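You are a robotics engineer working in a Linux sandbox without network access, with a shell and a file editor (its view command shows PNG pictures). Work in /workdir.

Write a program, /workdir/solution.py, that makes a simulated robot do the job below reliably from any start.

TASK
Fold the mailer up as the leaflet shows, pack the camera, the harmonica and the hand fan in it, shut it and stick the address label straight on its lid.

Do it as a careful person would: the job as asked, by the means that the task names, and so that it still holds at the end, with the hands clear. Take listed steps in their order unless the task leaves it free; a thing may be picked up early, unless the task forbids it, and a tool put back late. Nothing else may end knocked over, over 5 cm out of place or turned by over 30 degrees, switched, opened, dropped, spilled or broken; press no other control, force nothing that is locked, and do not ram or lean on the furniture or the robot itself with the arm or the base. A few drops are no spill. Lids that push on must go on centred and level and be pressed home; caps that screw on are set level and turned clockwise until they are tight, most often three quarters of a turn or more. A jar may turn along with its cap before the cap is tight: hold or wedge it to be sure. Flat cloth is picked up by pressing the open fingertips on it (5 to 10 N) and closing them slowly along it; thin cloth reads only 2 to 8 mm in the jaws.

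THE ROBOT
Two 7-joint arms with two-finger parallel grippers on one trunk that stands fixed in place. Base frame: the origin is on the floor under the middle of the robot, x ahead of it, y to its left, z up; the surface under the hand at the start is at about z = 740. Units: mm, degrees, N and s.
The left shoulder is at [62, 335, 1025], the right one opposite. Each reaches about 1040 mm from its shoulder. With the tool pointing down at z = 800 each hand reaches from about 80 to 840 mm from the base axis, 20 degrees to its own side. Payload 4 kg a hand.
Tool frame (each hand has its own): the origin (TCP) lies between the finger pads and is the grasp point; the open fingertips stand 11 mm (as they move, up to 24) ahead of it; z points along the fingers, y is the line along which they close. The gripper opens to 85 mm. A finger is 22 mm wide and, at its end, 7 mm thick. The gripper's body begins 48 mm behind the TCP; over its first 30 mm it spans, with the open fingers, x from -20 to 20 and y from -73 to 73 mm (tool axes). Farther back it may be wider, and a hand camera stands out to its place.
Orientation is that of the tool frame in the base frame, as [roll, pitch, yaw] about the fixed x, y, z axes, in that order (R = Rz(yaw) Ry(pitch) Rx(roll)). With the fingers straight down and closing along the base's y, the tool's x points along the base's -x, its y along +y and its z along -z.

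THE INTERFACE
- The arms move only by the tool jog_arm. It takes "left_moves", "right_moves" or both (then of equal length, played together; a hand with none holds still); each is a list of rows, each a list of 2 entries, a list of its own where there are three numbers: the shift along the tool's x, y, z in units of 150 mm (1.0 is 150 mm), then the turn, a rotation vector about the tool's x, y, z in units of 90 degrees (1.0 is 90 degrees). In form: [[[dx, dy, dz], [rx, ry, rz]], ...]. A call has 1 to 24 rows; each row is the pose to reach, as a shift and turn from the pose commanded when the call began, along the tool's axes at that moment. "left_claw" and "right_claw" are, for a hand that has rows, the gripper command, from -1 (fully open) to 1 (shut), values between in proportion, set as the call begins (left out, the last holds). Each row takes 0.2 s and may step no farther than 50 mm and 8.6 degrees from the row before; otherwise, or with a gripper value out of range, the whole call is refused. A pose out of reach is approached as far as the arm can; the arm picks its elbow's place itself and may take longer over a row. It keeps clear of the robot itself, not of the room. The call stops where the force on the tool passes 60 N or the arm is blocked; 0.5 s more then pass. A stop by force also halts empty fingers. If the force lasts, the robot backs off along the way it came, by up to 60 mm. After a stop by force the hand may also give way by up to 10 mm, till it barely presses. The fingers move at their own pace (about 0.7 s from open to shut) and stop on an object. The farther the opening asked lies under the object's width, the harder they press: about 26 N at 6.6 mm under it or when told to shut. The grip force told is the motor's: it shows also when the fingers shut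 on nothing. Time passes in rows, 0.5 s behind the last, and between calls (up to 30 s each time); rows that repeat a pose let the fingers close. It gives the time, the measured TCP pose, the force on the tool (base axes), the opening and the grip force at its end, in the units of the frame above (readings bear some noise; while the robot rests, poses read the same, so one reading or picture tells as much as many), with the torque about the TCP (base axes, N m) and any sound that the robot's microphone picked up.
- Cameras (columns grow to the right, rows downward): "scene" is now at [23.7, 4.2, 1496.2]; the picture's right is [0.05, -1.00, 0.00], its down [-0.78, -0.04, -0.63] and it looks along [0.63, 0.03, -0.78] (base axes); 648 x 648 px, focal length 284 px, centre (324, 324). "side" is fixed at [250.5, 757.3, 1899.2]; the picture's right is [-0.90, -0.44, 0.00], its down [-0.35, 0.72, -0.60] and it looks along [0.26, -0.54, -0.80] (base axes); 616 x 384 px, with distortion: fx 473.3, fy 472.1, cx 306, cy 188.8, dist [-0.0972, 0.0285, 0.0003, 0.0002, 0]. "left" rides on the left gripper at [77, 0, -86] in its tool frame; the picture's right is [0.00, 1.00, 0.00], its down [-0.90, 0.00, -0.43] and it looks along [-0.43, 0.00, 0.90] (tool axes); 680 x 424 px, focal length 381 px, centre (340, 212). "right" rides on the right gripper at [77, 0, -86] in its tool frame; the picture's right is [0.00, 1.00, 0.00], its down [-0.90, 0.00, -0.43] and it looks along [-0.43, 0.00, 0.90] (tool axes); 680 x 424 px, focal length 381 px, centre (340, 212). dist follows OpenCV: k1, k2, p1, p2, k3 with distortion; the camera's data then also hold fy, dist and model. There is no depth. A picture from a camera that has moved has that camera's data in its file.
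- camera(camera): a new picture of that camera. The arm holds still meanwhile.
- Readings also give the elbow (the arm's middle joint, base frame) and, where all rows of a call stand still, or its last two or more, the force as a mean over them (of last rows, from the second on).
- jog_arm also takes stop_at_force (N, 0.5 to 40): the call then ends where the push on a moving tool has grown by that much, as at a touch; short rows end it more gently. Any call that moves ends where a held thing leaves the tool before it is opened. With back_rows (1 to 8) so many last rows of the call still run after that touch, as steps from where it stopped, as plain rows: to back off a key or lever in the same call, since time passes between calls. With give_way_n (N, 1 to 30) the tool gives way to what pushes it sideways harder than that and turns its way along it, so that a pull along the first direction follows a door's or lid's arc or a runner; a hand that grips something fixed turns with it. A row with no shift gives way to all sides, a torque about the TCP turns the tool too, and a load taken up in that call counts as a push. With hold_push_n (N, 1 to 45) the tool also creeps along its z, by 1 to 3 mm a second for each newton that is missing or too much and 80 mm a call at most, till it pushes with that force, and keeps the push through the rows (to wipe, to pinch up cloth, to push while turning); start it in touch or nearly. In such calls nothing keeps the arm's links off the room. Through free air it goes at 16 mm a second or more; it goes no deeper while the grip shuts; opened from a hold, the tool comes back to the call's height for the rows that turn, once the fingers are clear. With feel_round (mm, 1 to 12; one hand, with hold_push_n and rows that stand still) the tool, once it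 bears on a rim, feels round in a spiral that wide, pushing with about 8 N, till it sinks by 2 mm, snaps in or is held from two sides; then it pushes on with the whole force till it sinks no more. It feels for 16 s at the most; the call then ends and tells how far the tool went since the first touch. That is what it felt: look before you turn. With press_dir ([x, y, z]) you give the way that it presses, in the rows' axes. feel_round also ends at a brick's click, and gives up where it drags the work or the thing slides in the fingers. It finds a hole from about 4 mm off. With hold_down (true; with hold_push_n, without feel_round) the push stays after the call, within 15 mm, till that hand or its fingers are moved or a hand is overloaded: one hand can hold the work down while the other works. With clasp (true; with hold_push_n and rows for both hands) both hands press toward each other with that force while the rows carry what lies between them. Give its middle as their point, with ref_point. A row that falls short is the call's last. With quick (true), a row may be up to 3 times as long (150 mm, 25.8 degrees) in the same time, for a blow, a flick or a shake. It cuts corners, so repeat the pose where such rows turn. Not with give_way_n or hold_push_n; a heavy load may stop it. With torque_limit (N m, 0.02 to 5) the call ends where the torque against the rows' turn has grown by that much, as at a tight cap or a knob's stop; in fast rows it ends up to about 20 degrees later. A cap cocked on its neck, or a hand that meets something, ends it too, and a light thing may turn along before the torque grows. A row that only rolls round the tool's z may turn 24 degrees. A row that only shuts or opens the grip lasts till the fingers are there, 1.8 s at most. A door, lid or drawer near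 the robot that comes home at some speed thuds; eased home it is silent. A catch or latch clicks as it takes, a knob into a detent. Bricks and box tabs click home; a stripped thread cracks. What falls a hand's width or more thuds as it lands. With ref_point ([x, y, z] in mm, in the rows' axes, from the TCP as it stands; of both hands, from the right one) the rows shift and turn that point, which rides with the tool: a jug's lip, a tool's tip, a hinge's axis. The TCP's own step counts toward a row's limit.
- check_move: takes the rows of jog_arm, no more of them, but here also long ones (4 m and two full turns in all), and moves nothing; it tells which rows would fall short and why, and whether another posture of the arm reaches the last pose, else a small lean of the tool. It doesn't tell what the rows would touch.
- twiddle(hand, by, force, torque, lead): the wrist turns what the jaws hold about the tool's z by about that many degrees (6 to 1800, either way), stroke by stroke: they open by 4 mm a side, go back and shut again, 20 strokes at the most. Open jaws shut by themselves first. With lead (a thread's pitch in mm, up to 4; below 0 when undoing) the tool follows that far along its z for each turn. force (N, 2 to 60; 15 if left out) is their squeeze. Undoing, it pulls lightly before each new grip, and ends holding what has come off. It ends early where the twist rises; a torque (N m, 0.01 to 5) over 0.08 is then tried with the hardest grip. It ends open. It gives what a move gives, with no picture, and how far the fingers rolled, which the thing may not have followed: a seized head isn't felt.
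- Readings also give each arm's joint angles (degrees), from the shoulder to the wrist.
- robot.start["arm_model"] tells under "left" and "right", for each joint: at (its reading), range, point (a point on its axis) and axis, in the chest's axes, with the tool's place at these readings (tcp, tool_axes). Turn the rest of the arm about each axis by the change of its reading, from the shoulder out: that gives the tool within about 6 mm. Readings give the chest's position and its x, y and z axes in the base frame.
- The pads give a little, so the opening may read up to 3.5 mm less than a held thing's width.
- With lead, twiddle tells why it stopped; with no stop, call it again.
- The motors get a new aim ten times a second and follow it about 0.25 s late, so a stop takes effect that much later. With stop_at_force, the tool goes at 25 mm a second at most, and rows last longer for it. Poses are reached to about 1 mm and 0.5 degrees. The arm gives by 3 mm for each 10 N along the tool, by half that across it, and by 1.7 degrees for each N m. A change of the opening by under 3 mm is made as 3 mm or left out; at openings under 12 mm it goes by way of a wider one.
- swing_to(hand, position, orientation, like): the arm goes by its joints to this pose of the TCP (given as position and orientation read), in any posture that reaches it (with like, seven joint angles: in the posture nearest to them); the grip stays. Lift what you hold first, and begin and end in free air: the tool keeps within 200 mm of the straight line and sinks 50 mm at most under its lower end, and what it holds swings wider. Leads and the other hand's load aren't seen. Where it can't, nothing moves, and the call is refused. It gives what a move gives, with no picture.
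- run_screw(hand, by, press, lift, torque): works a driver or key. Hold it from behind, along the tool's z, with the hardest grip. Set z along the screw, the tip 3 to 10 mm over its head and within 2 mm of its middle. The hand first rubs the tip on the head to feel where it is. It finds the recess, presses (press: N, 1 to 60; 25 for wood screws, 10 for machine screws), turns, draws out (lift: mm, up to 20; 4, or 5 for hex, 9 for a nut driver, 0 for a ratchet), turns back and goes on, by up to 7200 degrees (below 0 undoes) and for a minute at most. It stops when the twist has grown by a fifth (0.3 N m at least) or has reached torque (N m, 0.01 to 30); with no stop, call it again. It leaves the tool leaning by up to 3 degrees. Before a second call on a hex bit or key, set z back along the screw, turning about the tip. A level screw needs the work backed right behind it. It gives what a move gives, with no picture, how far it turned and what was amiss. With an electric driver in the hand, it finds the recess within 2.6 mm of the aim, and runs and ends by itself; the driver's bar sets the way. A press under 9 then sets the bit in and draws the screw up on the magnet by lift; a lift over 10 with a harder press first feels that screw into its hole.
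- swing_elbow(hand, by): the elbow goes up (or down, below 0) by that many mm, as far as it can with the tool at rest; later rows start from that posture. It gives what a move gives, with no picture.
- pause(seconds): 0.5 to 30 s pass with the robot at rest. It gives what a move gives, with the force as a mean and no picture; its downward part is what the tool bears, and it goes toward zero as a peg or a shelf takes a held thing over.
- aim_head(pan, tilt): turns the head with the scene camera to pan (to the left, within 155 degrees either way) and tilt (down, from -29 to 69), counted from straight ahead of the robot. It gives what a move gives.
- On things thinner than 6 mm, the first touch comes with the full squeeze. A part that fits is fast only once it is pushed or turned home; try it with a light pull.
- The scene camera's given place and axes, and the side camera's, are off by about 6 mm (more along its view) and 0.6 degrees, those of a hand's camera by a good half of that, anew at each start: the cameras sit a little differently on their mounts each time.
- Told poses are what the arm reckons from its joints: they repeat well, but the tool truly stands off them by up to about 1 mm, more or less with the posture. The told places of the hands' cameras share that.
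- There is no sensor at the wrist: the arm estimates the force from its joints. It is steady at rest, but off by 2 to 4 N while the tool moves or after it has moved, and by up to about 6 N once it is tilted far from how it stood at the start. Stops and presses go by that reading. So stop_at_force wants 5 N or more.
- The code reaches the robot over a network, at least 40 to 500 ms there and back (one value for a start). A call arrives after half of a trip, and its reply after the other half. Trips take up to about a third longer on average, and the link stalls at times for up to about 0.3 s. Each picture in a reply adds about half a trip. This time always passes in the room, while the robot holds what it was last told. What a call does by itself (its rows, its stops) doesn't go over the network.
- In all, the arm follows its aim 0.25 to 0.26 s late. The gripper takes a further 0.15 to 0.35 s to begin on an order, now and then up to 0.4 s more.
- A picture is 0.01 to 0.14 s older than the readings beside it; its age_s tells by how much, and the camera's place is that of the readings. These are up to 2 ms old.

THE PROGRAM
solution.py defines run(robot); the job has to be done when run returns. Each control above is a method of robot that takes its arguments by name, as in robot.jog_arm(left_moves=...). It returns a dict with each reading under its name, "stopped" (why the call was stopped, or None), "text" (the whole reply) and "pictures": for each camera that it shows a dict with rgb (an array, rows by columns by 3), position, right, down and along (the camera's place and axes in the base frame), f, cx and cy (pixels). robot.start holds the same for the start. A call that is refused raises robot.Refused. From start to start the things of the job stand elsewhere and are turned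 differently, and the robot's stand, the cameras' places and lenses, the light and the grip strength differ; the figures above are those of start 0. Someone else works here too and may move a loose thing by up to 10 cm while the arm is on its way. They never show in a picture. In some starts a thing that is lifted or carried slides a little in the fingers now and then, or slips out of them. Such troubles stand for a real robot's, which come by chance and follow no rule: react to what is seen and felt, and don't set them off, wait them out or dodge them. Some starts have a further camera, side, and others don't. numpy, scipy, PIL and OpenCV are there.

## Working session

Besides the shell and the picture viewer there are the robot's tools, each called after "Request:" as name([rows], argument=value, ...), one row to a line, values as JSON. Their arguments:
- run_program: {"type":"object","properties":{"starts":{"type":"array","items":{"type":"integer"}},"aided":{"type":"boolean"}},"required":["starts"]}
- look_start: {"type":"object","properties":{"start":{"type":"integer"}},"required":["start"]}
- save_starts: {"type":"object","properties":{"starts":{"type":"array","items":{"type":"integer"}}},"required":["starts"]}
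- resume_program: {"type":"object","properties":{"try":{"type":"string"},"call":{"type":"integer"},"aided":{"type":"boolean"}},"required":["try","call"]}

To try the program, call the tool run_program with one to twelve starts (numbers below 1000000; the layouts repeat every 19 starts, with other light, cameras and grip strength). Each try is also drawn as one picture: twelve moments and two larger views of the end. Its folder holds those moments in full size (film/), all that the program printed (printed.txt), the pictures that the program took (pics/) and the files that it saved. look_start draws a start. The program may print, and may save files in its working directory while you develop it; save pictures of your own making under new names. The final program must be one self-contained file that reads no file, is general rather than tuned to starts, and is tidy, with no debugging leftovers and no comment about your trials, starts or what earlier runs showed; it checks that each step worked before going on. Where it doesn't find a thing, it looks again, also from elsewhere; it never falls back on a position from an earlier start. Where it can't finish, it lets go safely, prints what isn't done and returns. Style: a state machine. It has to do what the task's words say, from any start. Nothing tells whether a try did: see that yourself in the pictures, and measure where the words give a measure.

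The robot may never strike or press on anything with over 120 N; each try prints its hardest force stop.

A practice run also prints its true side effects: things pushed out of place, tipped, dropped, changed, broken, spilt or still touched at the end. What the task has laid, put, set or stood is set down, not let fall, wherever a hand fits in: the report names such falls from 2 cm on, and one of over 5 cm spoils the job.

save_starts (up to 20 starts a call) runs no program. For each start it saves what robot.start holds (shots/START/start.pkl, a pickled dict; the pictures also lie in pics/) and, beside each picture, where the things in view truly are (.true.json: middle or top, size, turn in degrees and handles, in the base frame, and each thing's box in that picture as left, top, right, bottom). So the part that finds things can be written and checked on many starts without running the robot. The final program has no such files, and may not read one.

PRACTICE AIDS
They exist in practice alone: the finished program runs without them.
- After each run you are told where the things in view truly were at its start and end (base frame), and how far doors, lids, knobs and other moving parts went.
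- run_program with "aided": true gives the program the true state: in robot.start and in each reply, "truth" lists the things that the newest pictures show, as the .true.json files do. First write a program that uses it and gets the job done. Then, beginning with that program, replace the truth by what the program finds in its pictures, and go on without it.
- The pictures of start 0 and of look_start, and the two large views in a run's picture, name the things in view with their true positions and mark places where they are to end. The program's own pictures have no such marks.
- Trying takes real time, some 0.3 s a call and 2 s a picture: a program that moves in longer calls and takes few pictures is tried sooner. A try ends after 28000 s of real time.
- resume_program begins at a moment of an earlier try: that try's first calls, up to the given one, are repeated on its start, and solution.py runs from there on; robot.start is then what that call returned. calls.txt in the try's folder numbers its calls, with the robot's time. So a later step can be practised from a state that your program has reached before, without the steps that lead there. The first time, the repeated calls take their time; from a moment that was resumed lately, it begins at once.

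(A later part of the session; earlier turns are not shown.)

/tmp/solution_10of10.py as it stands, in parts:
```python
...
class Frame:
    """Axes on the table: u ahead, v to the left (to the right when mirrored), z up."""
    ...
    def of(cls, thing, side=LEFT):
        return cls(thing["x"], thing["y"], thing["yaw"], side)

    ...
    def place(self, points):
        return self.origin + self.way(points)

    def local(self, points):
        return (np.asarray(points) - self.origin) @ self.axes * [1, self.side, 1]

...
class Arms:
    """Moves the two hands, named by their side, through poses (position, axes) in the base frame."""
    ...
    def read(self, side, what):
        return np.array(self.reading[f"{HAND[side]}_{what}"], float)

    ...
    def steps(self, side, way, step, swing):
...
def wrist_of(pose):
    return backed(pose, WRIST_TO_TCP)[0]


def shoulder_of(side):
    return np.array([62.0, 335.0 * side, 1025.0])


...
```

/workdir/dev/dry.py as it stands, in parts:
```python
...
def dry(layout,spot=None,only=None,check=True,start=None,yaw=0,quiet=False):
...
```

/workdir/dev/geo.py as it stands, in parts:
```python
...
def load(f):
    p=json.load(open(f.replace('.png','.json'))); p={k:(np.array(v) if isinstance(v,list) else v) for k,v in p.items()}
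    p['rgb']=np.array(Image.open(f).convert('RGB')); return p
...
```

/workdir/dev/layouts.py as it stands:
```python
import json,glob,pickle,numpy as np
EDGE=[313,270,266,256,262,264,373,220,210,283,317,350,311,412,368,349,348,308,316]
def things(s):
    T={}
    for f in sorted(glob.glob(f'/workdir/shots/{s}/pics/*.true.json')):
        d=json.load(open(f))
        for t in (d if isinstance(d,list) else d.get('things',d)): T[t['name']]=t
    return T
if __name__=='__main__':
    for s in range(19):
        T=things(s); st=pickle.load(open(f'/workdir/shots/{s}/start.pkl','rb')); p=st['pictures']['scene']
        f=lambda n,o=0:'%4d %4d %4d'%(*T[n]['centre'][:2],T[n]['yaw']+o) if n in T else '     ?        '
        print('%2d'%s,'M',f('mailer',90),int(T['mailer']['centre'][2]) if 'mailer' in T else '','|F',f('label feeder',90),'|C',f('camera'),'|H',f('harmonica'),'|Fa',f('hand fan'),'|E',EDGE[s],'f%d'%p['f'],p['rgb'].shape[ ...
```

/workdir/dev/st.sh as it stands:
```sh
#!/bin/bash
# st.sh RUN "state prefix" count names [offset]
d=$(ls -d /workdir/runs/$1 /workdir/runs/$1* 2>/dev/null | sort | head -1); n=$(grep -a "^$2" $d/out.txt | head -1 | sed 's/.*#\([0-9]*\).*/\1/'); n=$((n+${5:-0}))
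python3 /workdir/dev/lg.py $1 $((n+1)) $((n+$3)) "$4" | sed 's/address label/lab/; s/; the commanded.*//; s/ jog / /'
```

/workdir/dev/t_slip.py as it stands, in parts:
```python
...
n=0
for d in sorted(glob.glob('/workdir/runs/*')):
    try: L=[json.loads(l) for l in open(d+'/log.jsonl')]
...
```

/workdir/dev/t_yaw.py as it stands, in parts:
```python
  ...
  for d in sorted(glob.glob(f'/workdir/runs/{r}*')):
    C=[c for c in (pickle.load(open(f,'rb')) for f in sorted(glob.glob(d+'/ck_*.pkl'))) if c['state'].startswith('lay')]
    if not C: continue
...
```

```bash
cd /workdir; cat runs/125_start1029/out.txt | head -30; bash dev/st.sh 125_start1029 "raise the left wall" 14 Louter; python3 - <<'E'
import json
for l in open('/workdir/runs/125_start1029/log.jsonl'):
    e=json.loads(l)
    if e['control']=='jog_arm' and 131<=e['n']<=142: print(e['n'],[round(x) for x in e['left_joint angles']],[round(x) for x in e['left_elbow']],[round(x) for x in e['right_joint angles']],e['short'])
E
```

```text
find the things #0 t0
make room #18 t49
raise the front wall #29 t71
  #50 [409 -49 9.9] 
raise the back wall #51 t120
  #61 [405 -47 10.6] front=66 back=20
  #68 [409 -42 13.6] front=63 back=44
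  #78 [410 -43 13.7] front=62 back=73
set the front wall upright #78 t177
  #82 [411 -43 13.6] front=61 back=73
  #94 [409 -42 13.7] back=73 LfE=-43 RfE=-42
fold the right ears in #94 t221
  #110 [410 -43 13.6] back=68 LfE=-43 RbE=66
fold the left ears in #110 t259
  #116 [410 -43 13.6] back=65 LfE=-43 RbE=67 Rwing=5
  #132 [410 -42 13.8] back=63 LbE=69 RbE=67 Rwing=6
raise the left wall #132 t305
  TROUBLE #140 a hand could not reach its pose
  #153 [410 -42 13.8] back=62 LbE=69 RbE=69 Rwing=8 Louter=19
raise the left wall #153 t342
  TROUBLE #165 a hand could not reach its pose
  #178 [410 -42 13.8] back=63 LbE=70 RbE=68 Rwing=8 Louter=23
raise the left wall #178 t393
  TROUBLE #190 a hand could not reach its pose
  #203 [412 -41 13.8] back=64 LbE=69 RbE=67 Rwing=8 Louter=23
raise the left wall #203 t442
  TROUBLE #215 a hand could not reach its pose
  #228 [415 -41 13.4] back=64 LbE=69 RbE=67 Rwing=8 Louter=25
Stopped because a hand could not reach its pose. Not done: raise the left wall, raise the right wall, lock the left wall, lock the right wall, press the walls home, pack the camera, pack the harmonica, pack the hand fan, fold the right wing, fold the left wing, fold the tuck flap, shut the lid, peel the label, lay the label on, press the label down.
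133 L(0 283 140) w0.0 f(2 -3 1) R(-65 -55 42) w2.8 f(1 1 -2) 
134 R(-65 -71 87) w2.8 f(-2 2 -2) 
135 L(0 211 60) w0.0 f(2 -0 1) 
136 L(-7 210 61) w0.0 f(1 -1 0) R(-64 -55 43) w2.8 f(-2 0 -0) 
137 L(-9 196 82) w0.0 f(-1 -1 -1)  left hand out of reach, approached as far as the arm can: row 3 (row 3: joint 4 at its end (1 is at the shoulder); short by 7.0 mm and 1.0 degrees)
138 L(-8 193 83) w0.0 f(2 -1 1)  left hand out of reach, approached as far as the arm can: row 1 (row 1: joint 4 at its end (1 is at the shoulder); short by 23.0 mm and 6.0 degrees)
139 L(-8 190 85) w0.0 f(-0 0 -1)  left hand out of reach, approached as far as the arm can: row 1 (row 1: joint 4 at its end (1 is at the shoulder); short by 21.0 mm and 6.0 degrees)
140 L(-7 186 86) w0.0 f(1 2 1)  left hand out of reach, approached as far as the arm can: row 1 (row 1: joint 4 at its end (1 is at the shoulder); short by 20.0 mm and 6.0 degrees)
141 L(-9 243 127) w0.0 f(-0 -1 -0) R(-65 -55 43) w2.8 f(2 0 -0) 
142 R(-65 -56 44) w32.8 f(2 0 -0) 
143 R(-65 -74 112) w32.8 f(0 0 -1) 
144 L(152 490 300) w0.0 f(0 -2 -2) 
145 swi 
146 L(151 490 300) w0.0 f(-1 0 -2) 
133 [-82, 57, -68, 137, -7, 25, 105] [100, 678, 1259] [-10, 40, -47, 123, 31, 27, 48] []
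134 [-82, 57, -68, 137, -7, 25, 105] [100, 677, 1259] [-34, 47, -64, 122, 25, 32, 64] []
135 [-62, 71, -58, 141, -3, -2, 106] [239, 684, 1165] [-34, 47, -64, 122, 25, 32, 64] []
136 [-63, 73, -58, 142, -2, -3, 106] [235, 690, 1155] [-11, 40, -47, 123, 30, 26, 49] []
137 [-62, 72, -61, 145, -3, -7, 104] [241, 685, 1161] [-10, 40, -46, 123, 31, 26, 48] ['left hand out of reach, approached as far as the arm can: row 3 (row 3: joint 4 at its end (1 is at the shoulder); short by 7.0 mm and 1.0 degrees)']
138 [-61, 71, -62, 145, -4, -7, 104] [246, 680, 1167] [-10, 40, -46, 123, 31, 26, 48] ['left hand out of reach, approached as far as the arm can: row 1 (row 1: joint 4 at its end (1 is at the shoulder); short by 23.0 mm and 6.0 degrees)']
139 [-60, 70, -63, 145, -10, -8, 107] [252, 673, 1176] [-10, 40, -46, 123, 31, 26, 48] ['left hand out of reach, approached as far as the arm can: row 1 (row 1: joint 4 at its end (1 is at the shoulder); short by 21.0 mm and 6.0 degrees)']
140 [-58, 68, -64, 145, -18, -9, 113] [259, 665, 1184] [-10, 40, -46, 123, 31, 26, 48] ['left hand out of reach, approached as far as the arm can: row 1 (row 1: joint 4 at its end (1 is at the shoulder); short by 20.0 mm and 6.0 degrees)']
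141 [-73, 57, -67, 143, -17, 10, 113] [151, 670, 1256] [-10, 40, -46, 123, 31, 26, 48] []
142 [-73, 58, -67, 143, -17, 10, 113] [152, 670, 1256] [-10, 40, -46, 123, 31, 26, 48] []
```

```bash
cd /workdir; cat dev/dry.py dev/dry_all.py dev/mock.py dev/t_plan.py dev/kin.py; cat runs/125_start1011/out.txt | tail -12
```

```text
"""python3 dev/dry.py layout [x,y] : dry run of the whole job with stub eyes"""
import sys,os
sys.path.insert(0,'/workdir/dev')
import mock; from mock import Mock,cloud
from layouts import things,EDGE
MOCK=1
for f in ('a_base','b_arms','c_eyes','d_poses','e_job'): exec(open(f'/workdir/src/{f}.py').read())
src=open('/workdir/dev/clear.py').read(); exec(src[src.index('def grid'):src.index('GR=')]); exec(src[src.index('def sdf'):src.index('def clearance')])
GR={k:grid(cv2.convexHull(np.array([(u,s*v) for u,v in o for s in ((1,) if k in PAIRED else (1,-1))],'f4'))[:,0],6) for k,o in OUTLINES.items() if k!='top'}
def panels(m):
    return {(k,s):Frame.of(m,s).place(folded(k,g,{n:m[(n,s) if n in PAIRED else n] for n in CREASES})) for k,g in GR.items() for s in (HAND if k in PAIRED else [1])}
def dry(layout,spot=None,only=None,check=True,start=None,yaw=0,quiet=False):
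    T=things(layout); m=Mock(layout,quiet=True); m.start['text']=''; job=Job(m); out={}; low=[]
    P=lambda n,o=0:{'x':T[n]['centre'][0],'y':T[n]['centre'][1],'yaw':T[n]['yaw']+o}
    blank={**dict.fromkeys(FOLDS,0.0),**P('mailer',90)}; label=P('address label',90)
    e=job.eyes; e.view=lambda c:None; job.table_view=lambda s:None; e.find_blank=lambda v:dict(blank); e.calibrate=lambda v,b:(b,1); e.find_label=lambda v:label
    e.follow=lambda v,b,w:(b,1); e.find_item=lambda v,n,x=None:{**P(n),**ITEMS[n][0]}; e.likeness=lambda *a:1; e.fit=lambda v,k,s,t,sp:(t,1); e.bare_table=lambda *a:map_points(0)[...,0]>EDGE[layout]
    globals()['choose_spot']=lambda *a:{'x':spot[0],'y':spot[1],'yaw':yaw}
    if start: blank.update(start)
    job.has=lambda n:True; job.arms.opening=lambda s:(ITEMS[state[9:]][0]['width'] if state.startswith('pack') else 3) if m.W[HAND[s]]<1 else m.W[HAND[s]]
    def flag(k,v,worse=min):
        d=out.setdefault(state,{}); d[k]=worse(v,d.get(k,v))
    travel=job.arms.travel
    def checked(goals,height,grips=None,**k):
        if job.mailer and check:
            Q=panels(job.mailer)
            for s,g in goals.items():
                way=job.arms.steps(s,job.arms.route(s,g,height),12,4); W=(grips or {}).get(s,m.W[HAND[s]])
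                for i,(p,R) in enumerate(way):
                    if min(np.linalg.norm(p-way[0][0]),np.linalg.norm(p-g[0]))<15: continue
                    for key,q in Q.items():
                        d=sdf((q-p)@R,W).min()
                        if d<8: flag(f'{HAND[s]} near {key}',round(d))
        travel(goals,height,grips,**k)
    job.arms.travel=checked
    F=Frame.of(label)
    def feeder(C):
        if job.mailer and job.mailer['x']==spot[0] and job.mailer['y']==spot[1]: low.append(np.c_[Frame.of(job.mailer).local(C[C[:,2]<TABLE+79]),np.full((C[:,2]<TABLE+79).sum(),list(STATES).index(state))])
        if 'label' in state: return 99
        d=np.abs(F.local(C)-[38,0,0])-[59,60,75]; return (np.linalg.norm(np.maximum(d,0),axis=1)+np.minimum(d.max(1),0)).min()
    m.obst=[('feeder',feeder)]
    for state,(action,args,_) in STATES.items():
        n=len(m.log)
        try: action(job,*args)
        except Trouble as t: flag('TROUBLE '+str(t),0)
        for b in m.log[n:]:
            for k,v in b.items(): flag(k,v,max if 'far' in k or 'ik' in k else min)
        if state==only: break
    return out,np.vstack(low) if low else None,m.t
def show(out,skip=('wrist straight',)):
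    for s,d in out.items():
        d={k:v for k,v in d.items() if not any(x in k for x in skip)}
        if d: print('  ',s,':',', '.join(f'{k} {v}' for k,v in d.items()))
if __name__=='__main__':
    out,low,t=dry(int(sys.argv[1]),(sp:=tuple(map(float,sys.argv[2].split(',')))),yaw=sp[2]); show(out,()); print('t',t)
    for i in np.unique(low[:,3]):
        L=low[(low[:,3]==i)&(low[:,1]>130)]
        if len(L): print(list(STATES)[int(i)],cv2.approxPolyDP(cv2.convexHull(L[:,:2].astype('f4')),8,True)[:,0].round().astype(int).tolist())
exec(open('/workdir/dev/dry.py').read().split("if __name__")[0])
import json
S=json.load(open('/workdir/v/spots.json'))
for s in sys.argv[1:]:
    p=S[s]; out,low,t=dry(int(s),(p['x'],p['y']),yaw=p['yaw']); print(s,list(p.values()))
    for d in out.values():
        for k in list(d):
            if (k=='hands' and d[k]>=18) or ('body low' in k and d[k]>=0) or ('near (' in k and d[k]>=3): del d[k]
    show(out)
"""Dry run: echoes poses, reports reach / clearance problems."""
import sys,pickle,numpy as np,math
sys.path.insert(0,'/workdir/dev')
from kin import Arm
from scipy.spatial.transform import Rotation as Rot
from scipy.spatial import cKDTree
def reach(w): return math.sqrt(57.5**2-(w/2-5.7)**2)-33
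def cloud(W):
    t=reach(W); P=[]
    for z,hw,hx in [(t,W/2+7.3,11),(t-9,W/2+7.3,11),(t-18,W/2+7.3,11),(t-34,W/2+20,13),(t-50,W/2+32-W/12,14),(-48,50+W*.27,20),(-64,62+W*.13,20),(-78,58+W*.17,20)]:
        P+=[(x,y,z) for x in (-hx,hx) for y in ([-hw,hw,-W/2,W/2] if z>-20 else np.linspace(-hw,hw,7))]
    for z in range(-50,-320,-20):
        r=37 if z>-140 else 46
        P+=[(r*math.cos(a),r*math.sin(a),z) for a in np.arange(0,6.28,.52)]
    P+=[(x,y,z) for x in (55,78,100) for y in (-21,21) for z in (-115,-80)]
    P+=[(85,y,z) for y in (-45,0,45) for z in (-150,-175,-200)]
    return np.array(P)
class Mock:
    class Refused(Exception): pass
    def __init__(s,start=18,quiet=False):
        s.start=pickle.load(open(f'/workdir/shots/{start}/start.pkl','rb')); s.t=0; s.arm={h:Arm(h) for h in ('left','right')}
        s.p={h:np.array(s.start[h+'_position']) for h in s.arm}; s.R={h:Rot.from_euler('xyz',s.start[h+'_orientation'],degrees=True).as_matrix() for h in s.arm}
        s.q={h:np.radians(s.start[h+'_joint angles']) for h in s.arm}; s.W={h:85 for h in s.arm}; s.log=[]; s.quiet=quiet; s.obst=[]
    def reply(s):
        r={'t':s.t,'stopped':None,'text':'','pictures':{c:None for c in ('scene','left','right','side')},'truth':[]}
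        for h in s.arm:
            r.update({h+'_position':s.p[h],h+'_orientation':Rot.from_matrix(s.R[h]).as_euler('xyz',degrees=True),h+'_contact_force':[0,0,0],h+'_moment':[0,0,0],h+'_grip_width':s.W[h],h+'_gripper_force':0,h+'_joint angles':np.degrees(s.q[h])})
        return r
    def camera(s,camera): return s.reply()
    def pause(s,seconds): s.t+=seconds; return s.reply()
    def aim_head(s,**k): return s.reply()
    def swing_to(s,hand,position,orientation,like=None):
        s.p[hand]=np.array(position); s.R[hand]=Rot.from_euler('xyz',orientation,degrees=True).as_matrix()
        s.q[hand]=s.arm[hand].ik(s.p[hand],s.R[hand],np.radians(like),200)[0]; return s.reply()
    def jog_arm(s,**k):
        base={h:(s.p[h].copy(),s.R[h].copy()) for h in s.arm}; bad={}
        def flag(key,val,worse=max): bad[key]=round(worse(val,bad.get(key,val)))
        for h in s.arm:
            if h+'_claw' in k: s.W[h]=(1-k[h+'_claw'])*42.5
        n=len(k.get('left_moves') or k['right_moves']); assert n<=24
        for i in range(n):
            for h in s.arm:
                if h+'_moves' not in k: continue
                d,r=k[h+'_moves'][i]; p=base[h][0]+base[h][1]@np.array(d)*150; R=base[h][1]@Rot.from_rotvec(np.array(r)*90,degrees=True).as_matrix()
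                assert np.linalg.norm(p-s.p[h])<50.01 and Rot.from_matrix(R.T@s.R[h]).magnitude()<np.radians(8.61)
                s.p[h],s.R[h]=p,R
                w=p-309.5*R[:,2]; sp=np.linalg.norm(w-[62,335 if h=='left' else -335,1025])
                if sp<262: flag(h+' near',sp,min)
                if sp>712: flag(h+' far',sp)
                if w[0]<175 and abs(w[1])<400 and w[2]<1150: flag(h+' chest x',w[0],min)
                s.q[h],e=s.arm[h].ik(p,R,s.q[h],25)
                if e>3: flag(h+' ik '+str(np.where(np.minimum(s.q[h]-s.arm[h].lo,s.arm[h].hi-s.q[h])<.01)[0]+1),e)
                if abs(s.q[h][5])<np.radians(8): flag(h+' wrist straight',abs(np.degrees(s.q[h][5])),min)
            C={h:s.p[h]+cloud(s.W[h])@s.R[h].T for h in s.arm}
            d=cKDTree(C['left']).query(C['right'])[0].min()
            if d<22: flag('hands',d,min)
            for h in s.arm:
                if h+'_moves' not in k: continue
                z=C[h][24:,2].min()-740
                if z<8: flag(h+' body low',z,min)
                for name,f in s.obst:
                    c=f(C[h])
                    if c<8: flag(h+' '+name,c,min)
        s.t+=n*.2+.5
        if bad:
            s.log.append(bad)
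            if not s.quiet: print('   !!',bad)
        return s.reply()
if __name__=='__main__':
    ns={'MOCK':1}; src=open('/workdir/solution.py').read()
    src+='''
def tr(a,tag='',joints=False): print(tag,end='; ')
_tb=[None]
def true_box(a): return BOX
def locate(a): return BOX
'''
    exec(src,ns); ns['BOX']=ns['Frame'](*map(float,sys.argv[1].split(',')))
    m=Mock(); a=ns['Arms'](m); ns['home'](a); m.start=m.reply(); ns['run'](m); print('t',m.t)
exec(open('/workdir/dev/dry.py').read().split("if __name__")[0])
import time,json
from PIL import Image
FOOT=[850,800,770,800,800,785,935,777,730,777,800,833,840,950,907,893,890,835,840]
ims=[]; S={}
for s in range(19):
    T=things(s); P=lambda n,o=0:{'x':T[n]['centre'][0],'y':T[n]['centre'][1],'yaw':T[n]['yaw']+o}
    blank={**dict.fromkeys(FOLDS,0.0),**P('mailer',90)}; label=P('address label',90)
    X=map_points(0); bare=(X[...,0]>EDGE[s])&(X[...,0]<FOOT[s])
    parts=[item_shape({**P(n),**ITEMS[n][0]})[0] for n in ITEMS]+[Frame.of(label).place(cuboid(118,120,0,0)+[38,0,0])]
    parts=[np.vstack([p,p+(p-[20,0,740])*h/750*[1,1,0]]) for p,h in zip(parts,(20,20,20,80))]
    bare&=cover(MAP_SIZE,[map_cells(p) for p in parts[3:]])==0; items={n:{**P(n),**ITEMS[n][0]} for n in ITEMS}
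    t=time.time(); spot=choose_spot(bare,blank,label,items); S[s]=spot
    print(s,list(spot.values()),'feeder %.0f'%room_by_feeder(label,Frame.of(spot).place(along_outline(LOW_HAND))),[(n,free_place(bare,blank,spot,items,n).tolist()) for n in in_the_way(items,blank,spot)],end=' | ')
    im=np.dstack([bare*120]*3).astype('u1')
    im[...,0]+=(cover(MAP_SIZE,[map_cells(p) for p in mailer_shape({**blank,**spot})])*130).astype('u1')
    im[...,2]+=(cover(MAP_SIZE,[map_cells(p) for p in mailer_shape(blank)])*90).astype('u1')
    im[...,1]+=(cover(MAP_SIZE,[map_cells(Frame.of(spot).place(along_outline(LOW_HAND)))])*90).astype('u1')
    im=np.ascontiguousarray(im[::-1,::-1][40:230,50:345]); cv2.putText(im,str(s),(5,20),0,.7,(255,255,0),2); ims.append(im)
ims.append(ims[0]*0); Image.fromarray(np.vstack([np.hstack(ims[i:i+4]) for i in range(0,20,4)])).save('/workdir/v/a.png'); json.dump(S,open('/workdir/v/spots.json','w')); print(time.time()-t)
import pickle,numpy as np,math
from scipy.spatial.transform import Rotation as Rot
AM=pickle.load(open('/workdir/shots/0/start.pkl','rb'))['arm_model']
def rod(a,t):
    K=np.array([[0,-a[2],a[1]],[a[2],0,-a[0]],[-a[1],a[0],0]]); return np.eye(3)+math.sin(t)*K+(1-math.cos(t))*K@K
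class Arm:
    def __init__(s,h):
        m=AM[h]; s.h=h; s.at=np.radians(m['at']); s.lo,s.hi=np.radians(m['range']).T
        s.pt=np.array(m['point'])+[0,0,1025]; s.ax=np.array(m['axis']); s.ax/=np.linalg.norm(s.ax,axis=1)[:,None]
        s.tcp=np.array(m['tcp'])+[0,0,1025]; s.R0=np.array(m['tool_axes']).T
    def fk(s,q):
        R=np.eye(3); t=np.zeros(3); P=[];A=[]
        for i in range(7):
            P.append(R@s.pt[i]+t); A.append(R@s.ax[i])
            Ri=rod(s.ax[i],q[i]-s.at[i]); t=t+R@(s.pt[i]-Ri@s.pt[i]); R=R@Ri
        return R@s.tcp+t,R@s.R0,np.array(P),np.array(A)
    def ik(s,p,R,q,it=60):
        q=q.copy()
        for _ in range(it):
            x,Rx,P,A=s.fk(q)
            e=np.r_[(p-x)/300,Rot.from_matrix(R@Rx.T).as_rotvec()]
            J=np.vstack([np.cross(A,x-P).T/300,A.T])
            m=np.radians(20); g=np.maximum(0,s.lo+m-q)-np.maximum(0,q-s.hi+m)
            if np.linalg.norm(e)<1e-3 and _>3: break
            Jp=J.T@np.linalg.inv(J@J.T+1e-3*np.eye(6))
            dq=Jp@e+(np.eye(7)-Jp@J)@g*0.3
            dq*=min(1,0.2/np.abs(dq).max()); q=np.clip(q+dq,s.lo,s.hi)
        return q,np.linalg.norm(e)*300
if __name__=='__main__':
    a=Arm('right'); x,R,P,A=a.fk(np.radians([39.8, 48.2, 52.1, 117.8, -57.4, 44.3, -123.6])); print(x,P[3])
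    print(np.linalg.norm(P[3]-P[1]),np.linalg.norm(P[5]-P[3]),np.linalg.norm(x-P[5]))
  #258 [462 7 -0.5] lid=-14 Rwing=6
  #271 [462 7 -0.5] lid=-14 Rwing=5
pack the camera #271 t523
  TROUBLE #279 stopped in row 6 (right hand): the held thing left the tool; the commanded pose is now the measured one
  #292 [462 7 -0.5] lid=-15 Rwing=5
pack the camera #292 t555
  #311 [462 7 -0.5] lid=-15 Rwing=5
pack the harmonica #311 t586
  #328 [462 7 -0.5] lid=-15 Rwing=5
pack the hand fan #328 t611
  #345 [462 7 -0.5] lid=-15 Rwing=5
fold the right wing #345 t637
```

```bash
cd /workdir; cat > dev/t_span.py <<'E'
exec(open('/workdir/dev/dry.py').read().split("if __name__")[0])
import pickle,glob,json
REC=[]
_move=Arms.move
CUR=[None]
def rec(self,ways,grips=None,step=45.0,swing=8.4,**k):
    import inspect
    st=inspect.stack()
    names=[f.function for f in st[1:6]]
    fr=next(f for f in st if f.function not in('rec','go','travel','checked','grip','lift','shift','back_off','move'))
    for side,way in ways.items():
        if way:
            for p in self.steps(side,way,15,4): REC.append((side,fr.function,fr.lineno,'travel' in names,wrist_of(p)))
    return _move(self,ways,grips,step,swing,**k)
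Arms.move=rec
spot={'x':455.,'y':0.,'yaw':0.}
out,low,t=dry(3,(455.,0.),only="lock the right wall",check=False,start=dict(spot))
F=Frame.of(spot)
G={}
for side,fn,ln,tr,w in REC:
    if fn in('survey','search','pick','park','unwind','set_aside','take','set_down'): continue
    G.setdefault((side,fn,ln,tr),[]).append(F.local(w))
pickle.dump(G,open('/workdir/v/wrists.pkl','wb'))
print(len(G))
E
python3 dev/t_span.py; cat > dev/t_span2.py <<'E'
import pickle,glob,json,sys
MOCK=1
for f in ('a_base','b_arms','c_eyes','d_poses','e_job'): exec(open(f'/workdir/src/{f}.py').read())
G=pickle.load(open('/workdir/v/wrists.pkl','rb'))
def spans(spot):
    F=Frame.of(spot)
    return {k:np.linalg.norm(F.place(np.array(v))-shoulder_of(k[0]),axis=1) for k,v in G.items()}
if __name__=='__main__':
    seen=set()
    for d in sorted(glob.glob('/workdir/runs/*')):
        cks=sorted(glob.glob(d+'/ck_*.pkl'))
        for f in cks:
            c=pickle.load(open(f,'rb'))
            if c['state']=='raise the left wall' and int(d.split('/')[-1][:3])>=84:
                s=int(d.split('start')[1]); m=c['job']['mailer']; sp=c['job']['spot']
                if s in seen: break
                seen.add(s)
                S=spans(m); lo=sorted(S,key=lambda k:S[k].min())[:2]; hi=max(S,key=lambda k:S[k].max())
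                print(s%19,s,[round(v) for v in sp.values()],[round(m[k]) for k in sp],[(k[:3],'t'*k[3],round(S[k].min())) for k in lo],(hi[:3],round(S[hi].max())))
                break
E
python3 dev/t_span2.py | sort -n
```

```text
Traceback (most recent call last):
  File "/workdir/dev/t_span.py", line 17, in <module>
    out,low,t=dry(3,(455.,0.),only="lock the right wall",check=False,start=dict(spot))
              ~~~^^^^^^^^^^^^^^^^^^^^^^^^^^^^^^^^^^^^^^^^^^^^^^^^^^^^^^^^^^^^^^^^^^^^^
  File "<string>", line 44, in dry
  File "<string>", line 141, in survey
  File "<string>", line 232, in item_shape
KeyError: 'floor'
Traceback (most recent call last):
  File "/workdir/dev/t_span2.py", line 4, in <module>
    G=pickle.load(open('/workdir/v/wrists.pkl','rb'))
                  ~~~~^^^^^^^^^^^^^^^^^^^^^^^^^^^^^^
FileNotFoundError: [Errno 2] No such file or directory: '/workdir/v/wrists.pkl'
```

```bash
cd /workdir; sed -i 's/{\*\*P(n),\*\*ITEMS\[n\]\[0\]}/{**P(n),**ITEMS[n][0],"floor":0}/g' dev/dry.py dev/t_plan.py; sed -i 's/^spot={/globals()["require"]=lambda *a:None\nspot={/' dev/t_span.py; python3 dev/t_span.py && python3 dev/t_span2.py | sort -n
```

```text
96
0 0 [456, -30, 0] [457, -20, 5] [((1, 'raise_side', 291), '', 316), ((1, 'roll_in', 369), '', 316)] ((-1, 'raise_back', 234), 696)
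0 38 [456, -30, 0] [457, -20, 4] [((1, 'raise_side', 291), '', 320), ((1, 'roll_in', 369), '', 320)] ((-1, 'raise_back', 234), 691)
1 39 [390, -40, 0] [393, -32, 4] [((1, 'raise_side', 291), '', 258), ((1, 'roll_in', 369), '', 258)] ((-1, 'raise_back', 234), 634)
2 2 [396, -10, 0] [398, 7, 3] [((1, 'raise_back', 214), '', 269), ((1, 'hold_front', 73), '', 270)] ((-1, 'raise_back', 234), 622)
2 40 [396, -20, 0] [401, -10, 5] [((1, 'raise_side', 291), '', 261), ((1, 'roll_in', 369), '', 261)] ((-1, 'raise_back', 234), 641)
3 1029 [408, -50, 10] [410, -42, 14] [((1, 'raise_side', 291), '', 206), ((1, 'roll_in', 369), '', 206)] ((-1, 'raise_back', 234), 716)
3 41 [390, -50, 5] [390, -41, 8] [((1, 'raise_side', 293), '', 227), ((1, 'raise_side', 291), '', 227)] ((-1, 'raise_back', 234), 660)
4 1011 [414, -150, -15] [428, -149, -11] [((-1, 'set_front', 248), 't', 248), ((-1, 'set_front', 253), 't', 254)] ((1, 'raise_front', 172), 737)
4 23 [426, -150, -15] [438, -147, -13] [((-1, 'set_front', 248), 't', 254), ((-1, 'set_front', 253), 't', 259)] ((1, 'raise_front', 172), 747)
5 1012 [444, 0, 0] [447, 10, 4] [((1, 'raise_back', 214), '', 294), ((1, 'raise_back', 217), '', 303)] ((-1, 'raise_back', 234), 673)
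5 43 [450, 0, 0] [453, 15, 7] [((1, 'raise_back', 214), '', 298), ((1, 'raise_side', 293), '', 303)] ((-1, 'raise_back', 234), 699)
6 44 [444, -20, 0] [447, -17, 3] [((1, 'raise_back', 214), '', 312), ((1, 'raise_side', 293), '', 317)] ((-1, 'raise_back', 234), 674)
7 45 [438, 0, 0] [440, 6, 6] [((1, 'raise_side', 293), '', 294), ((1, 'raise_side', 291), '', 294)] ((-1, 'raise_back', 234), 683)
7 7 [438, 0, 0] [438, 8, 5] [((1, 'raise_back', 214), '', 292), ((1, 'raise_side', 293), '', 298)] ((-1, 'raise_back', 234), 674)
8 46 [414, -50, 0] [418, -41, 4] [((1, 'raise_side', 291), '', 281), ((1, 'roll_in', 369), '', 281)] ((-1, 'raise_back', 234), 661)
8 8 [414, -50, 0] [417, -37, 4] [((1, 'raise_side', 291), '', 284), ((1, 'roll_in', 369), '', 284)] ((-1, 'raise_back', 234), 655)
9 47 [432, -30, 0] [433, -22, 5] [((1, 'raise_side', 291), '', 294), ((1, 'roll_in', 369), '', 294)] ((-1, 'raise_back', 234), 672)
9 9 [426, -30, 0] [425, -20, 4] [((1, 'raise_side', 291), '', 293), ((1, 'roll_in', 369), '', 293)] ((-1, 'raise_back', 234), 658)
10 10 [456, 0, 0] [460, 7, 4] [((1, 'raise_back', 214), '', 304), ((1, 'raise_back', 217), '', 313)] ((-1, 'raise_back', 234), 686)
10 1017 [456, 0, 0] [456, 9, 5] [((1, 'raise_back', 214), '', 301), ((1, 'raise_back', 217), '', 310)] ((-1, 'raise_back', 234), 686)
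11 11 [450, 50, 0] [466, 57, 3] [((1, 'raise_back', 214), '', 274), ((1, 'raise_back', 217), '', 281)] ((-1, 'lock_side', 330), 684)
11 49 [450, 60, 0] [464, 66, 3] [((1, 'raise_back', 214), '', 267), ((1, 'raise_back', 217), '', 274)] ((-1, 'lock_side', 330), 683)
12 12 [444, -100, -5] [440, -90, 0] [((-1, 'set_front', 248), 't', 271), ((-1, 'set_front', 249), '', 279)] ((1, 'raise_front', 172), 686)
12 31 [444, -100, -5] [446, -93, -2] [((-1, 'set_front', 248), 't', 275), ((-1, 'set_front', 249), '', 283)] ((1, 'raise_front', 172), 696)
13 32 [498, 0, 0] [500, 9, 5] [((1, 'raise_back', 214), '', 329), ((1, 'raise_back', 217), '', 338)] ((-1, 'raise_back', 234), 732)
14 14 [444, -30, 0] [447, -22, 2] [((1, 'raise_back', 214), '', 315), ((-1, 'set_front', 248), 't', 318)] ((-1, 'raise_back', 234), 670)
14 52 [456, -30, 0] [456, -23, 4] [((-1, 'set_front', 248), 't', 322), ((1, 'raise_side', 291), '', 323)] ((-1, 'raise_back', 234), 686)
15 15 [456, -80, 0] [464, -67, 7] [((-1, 'set_front', 248), 't', 286), ((-1, 'set_front', 249), '', 295)] ((-1, 'raise_back', 234), 728)
15 53 [456, -80, 0] [458, -69, 5] [((-1, 'set_front', 248), 't', 285), ((-1, 'set_front', 249), '', 294)] ((-1, 'raise_back', 234), 711)
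16 16 [456, 0, 0] [455, 7, 5] [((1, 'raise_back', 214), '', 302), ((1, 'raise_back', 217), '', 311)] ((-1, 'raise_back', 234), 686)
16 54 [456, 0, 0] [462, 10, 4] [((1, 'raise_back', 214), '', 303), ((1, 'raise_back', 217), '', 312)] ((-1, 'raise_back', 234), 686)
17 17 [456, 0, 0] [458, 7, 3] [((1, 'raise_back', 214), '', 301), ((1, 'raise_back', 217), '', 309)] ((-1, 'raise_back', 234), 676)
17 55 [456, 0, 0] [460, 8, 5] [((1, 'raise_back', 214), '', 304), ((1, 'raise_back', 217), '', 313)] ((-1, 'raise_back', 234), 691)
18 18 [456, 0, 0] [459, 10, 5] [((1, 'raise_back', 214), '', 302), ((1, 'raise_back', 217), '', 311)] ((-1, 'raise_back', 234), 690)
18 56 [456, 0, 0] [459, 11, 5] [((1, 'raise_back', 214), '', 302), ((1, 'raise_back', 217), '', 311)] ((-1, 'raise_back', 234), 691)
```

```bash
cd /workdir; cat > /tmp/t.py <<'E'
__name__='x'
exec(open('/workdir/dev/t_span2.py').read())
for sp in [(410,-42,14),(390,-41,8),(393,-40,14),(393,-32,4),(398,7,3),(464,66,3),(428,-149,-11)]:
    S=spans(dict(zip(('x','y','yaw'),sp)))
    print(sp,[(k[:3],'t'*k[3],round(v.min())) for k,v in S.items() if v.min()<268],[(k[:3],round(v.max())) for k,v in S.items() if v.max()>712])
E
python3 /tmp/t.py; sed -n 276,296p src/e_job.py | cat -n | sed -n 8,20p; grep -n "" src/e_job.py | sed -n '172p;214p;217p;234p;248,249p;253p;287,293p;367,371p'; sed -n 200,260p src/a_base.py
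```

```text
(410, -42, 14) [((1, 'press', 82), 't', 255), ((1, 'press', 83), '', 253), ((1, 'press', 85), '', 254), ((1, 'release', 90), '', 253), ((1, 'release', 91), '', 250), ((-1, 'set_front', 248), 't', 258), ((-1, 'set_front', 249), '', 267), ((1, 'fold_ears', 265), '', 245), ((1, 'raise_side', 289), '', 251), ((1, 'raise_side', 290), '', 244), ((1, 'raise_side', 291), '', 204), ((1, 'raise_side', 293), '', 204), ((1, 'raise_side', 294), '', 246), ((1, 'raise_side', 288), '', 266), ((1, 'roll_in', 367), 't', 252), ((1, 'roll_in', 368), '', 246), ((1, 'roll_in', 369), '', 204)] [((-1, 'raise_back', 234), 717)]
(390, -41, 8) [((-1, 'set_front', 248), 't', 264), ((1, 'hold_front', 73), '', 266), ((1, 'hold_front', 75), '', 266), ((1, 'fold_ears', 265), '', 253), ((1, 'raise_side', 291), '', 227), ((1, 'raise_side', 293), '', 227), ((1, 'raise_side', 288), '', 265), ((1, 'roll_in', 369), '', 227)] []
(393, -40, 14) [((1, 'press', 82), 't', 238), ((1, 'press', 83), '', 236), ((1, 'press', 85), '', 237), ((1, 'release', 90), '', 236), ((1, 'release', 91), '', 234), ((-1, 'set_front', 248), 't', 251), ((-1, 'set_front', 249), '', 260), ((1, 'hold_front', 72), 't', 258), ((1, 'hold_front', 73), '', 254), ((1, 'hold_front', 75), '', 254), ((1, 'fold_ears', 265), '', 229), ((1, 'raise_side', 287), 't', 259), ((1, 'raise_side', 289), '', 236), ((1, 'raise_side', 290), '', 230), ((1, 'raise_side', 291), '', 188), ((1, 'raise_side', 293), '', 188), ((1, 'raise_side', 294), '', 232), ((1, 'raise_side', 288), '', 251), ((1, 'roll_in', 367), 't', 239), ((1, 'roll_in', 368), '', 231), ((1, 'roll_in', 369), '', 188)] []
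(393, -32, 4) [((1, 'raise_side', 291), '', 258), ((1, 'raise_side', 293), '', 259), ((1, 'roll_in', 369), '', 258)] []
(398, 7, 3) [] []
(464, 66, 3) [((1, 'raise_back', 214), '', 267)] []
(428, -149, -11) [((-1, 'set_front', 248), 't', 247), ((-1, 'set_front', 249), '', 256), ((-1, 'set_front', 251), '', 265), ((-1, 'set_front', 253), 't', 254), ((-1, 'fold_ears', 269), '', 264)] [((1, 'raise_front', 172), 738)]
     8	        pivot = 247 if self.mailer["outer", -side] < 15 else 104
     9	        roll = math.degrees(math.asin(118 / (pivot + 247)))
    10	        end = (pivot + 247) * cos(roll) - pivot
    11	        tipped = [box.swung(held, (0, -pivot, 0), (roll * share, 0, 0)) for share in (0.25, 0.5, 0.75, 1)]
    12	        arms.travel({side: box.pose((0, end + 50, 140), 90, 55, 90)}, 150, {side: 0})
    13	        arms.go(-side, *tipped, step=15, swing=4)
    14	        arms.go(side, box.pose((0, end + 22, 76), 90, 55, 90), box.pose((0, end - 22, 60), 90, 55, 90), step=20)
    15	        arms.move({-side: [*tipped[2::-1], held], side: [behind_side(box, 35)]}, step=8, swing=3)
    16	        arms.go(side, *(behind_side(box, angle) for angle in range(40, 91, 5)))
    17	        arms.wait(1)
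    18	        arms.go(side, *(behind_side(box, angle) for angle in range(82, 33, -8)))
    19	        arms.back_off(side, 60)
    20	        self.look({("outer", side): 44.0})
172:        arms.go(side, *(box.swung(held, (-64, 0, CARD / 2), (0, angle - 90, 0)) for angle in angles))
214:            arms.go(LEFT, *tipped, step=15)
217:            arms.go(LEFT, *tipped[1::-1], held, step=12)
234:        arms.go(RIGHT, *(behind_lid(box, a) for a in range(134, 49, -6)), behind_lid(box, 48, 200))
248:        arms.travel({side: behind_front(box, start, 62)}, 130)
249:        arms.go(side, *(behind_front(box, angle) for angle in [*np.arange(start + 12, 143, 8), *range(145, 175, 3)]))
253:        arms.travel({side: box.pose((-40, 260, 150), 120, 30, 90)}, 150)
287:        arms.travel({side: box.pose((0, end + 50, 140), 90, 55, 90)}, 150, {side: 0})
288:        arms.go(-side, *tipped, step=15, swing=4)
289:        arms.go(side, box.pose((0, end + 22, 76), 90, 55, 90), box.pose((0, end - 22, 60), 90, 55, 90), step=20)
290:        arms.move({-side: [*tipped[2::-1], held], side: [behind_side(box, 35)]}, step=8, swing=3)
291:        arms.go(side, *(behind_side(box, angle) for angle in range(40, 91, 5)))
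292:        arms.wait(1)
293:        arms.go(side, *(behind_side(box, angle) for angle in range(82, 33, -8)))
367:            arms.travel({side: backed(start, 50)}, 150, {side: 0})
368:            arms.go(side, start, step=25)
369:            arms.go(side, *(behind_side(box, angle) for angle in range(40, 91, 5)),
370:                    *(behind_side(box, 90, yaw) for yaw in range(82, -1, -8)))
371:            arms.grip(side, 56)
        bend = angles.get(panel, 0.0) * np.sign(place)
        pivot = np.eye(3)[axis] * place + UP * CARD / 2
        points = (points - pivot) @ turn([bend, 0, 0] if axis else [0, -bend, 0]).T + pivot
        panel = parent
    return points


def outside(panel, u, v, **angles):
    """A point on a panel's outer face, and the normal there."""
    point, behind = folded(panel, [(u, v, 0.0), (u, v, 1.0)], angles)
    return point, point - behind


def mailer_shape(mailer):
    """The corners of each panel, in the base frame."""
    parts = []
    for panel, outline in OUTLINES.items():
        across = (1,) if panel in PAIRED else (1, -1)
        corners = [(u, sign * v, z) for u, v in outline for sign in across for z in (0, CARD)]
        for side in HAND if panel in PAIRED else [LEFT]:
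            angles = {name: mailer[(name, side) if name in PAIRED else name] for name in CREASES}
            parts.append(Frame.of(mailer, side).place(folded(panel, corners, angles)))
    return parts


def block_shape(length, width, low, high):
    return lambda thing: [Frame.of(thing).place(cuboid(length, width, low, high))]


def item_shape(item):
    corners = cuboid(item["length"], item["width"], item["foot"], item["height"])
    corners[:, 1] *= 1 + item["taper"] * np.sign(corners[:, 0])
    return [Frame.of(item).place(corners + item["floor"] * UP)]


def label_shape(label):
    """The label on the lid; of one that is still held, the far part that lies flat."""
    corners = cuboid(label["flat"], LABEL[1], LID_TOP, LID_TOP) + [(LABEL[0] - label["flat"]) / 2, 0, 0]
    return [Frame.of(label).place(corners)]


def finger_shape(hand, opening):
    """Roughly, the two fingers of a tool pose."""
    tip, inner = tip_reach(opening), opening / 2
    slices = ((tip + 3, 14, inner - 2, inner + 11), (tip - 36, 16, inner - 4, inner + 26), (-50, 23, 0, 78))
    return [hand[0] + np.array([(a * x, b * y, z) for z, x, *ys in pair for y in ys for a in (-1, 1)]) @ hand[1].T
            for b in (-1, 1) for pair in (slices[:2], slices[1:])]
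```

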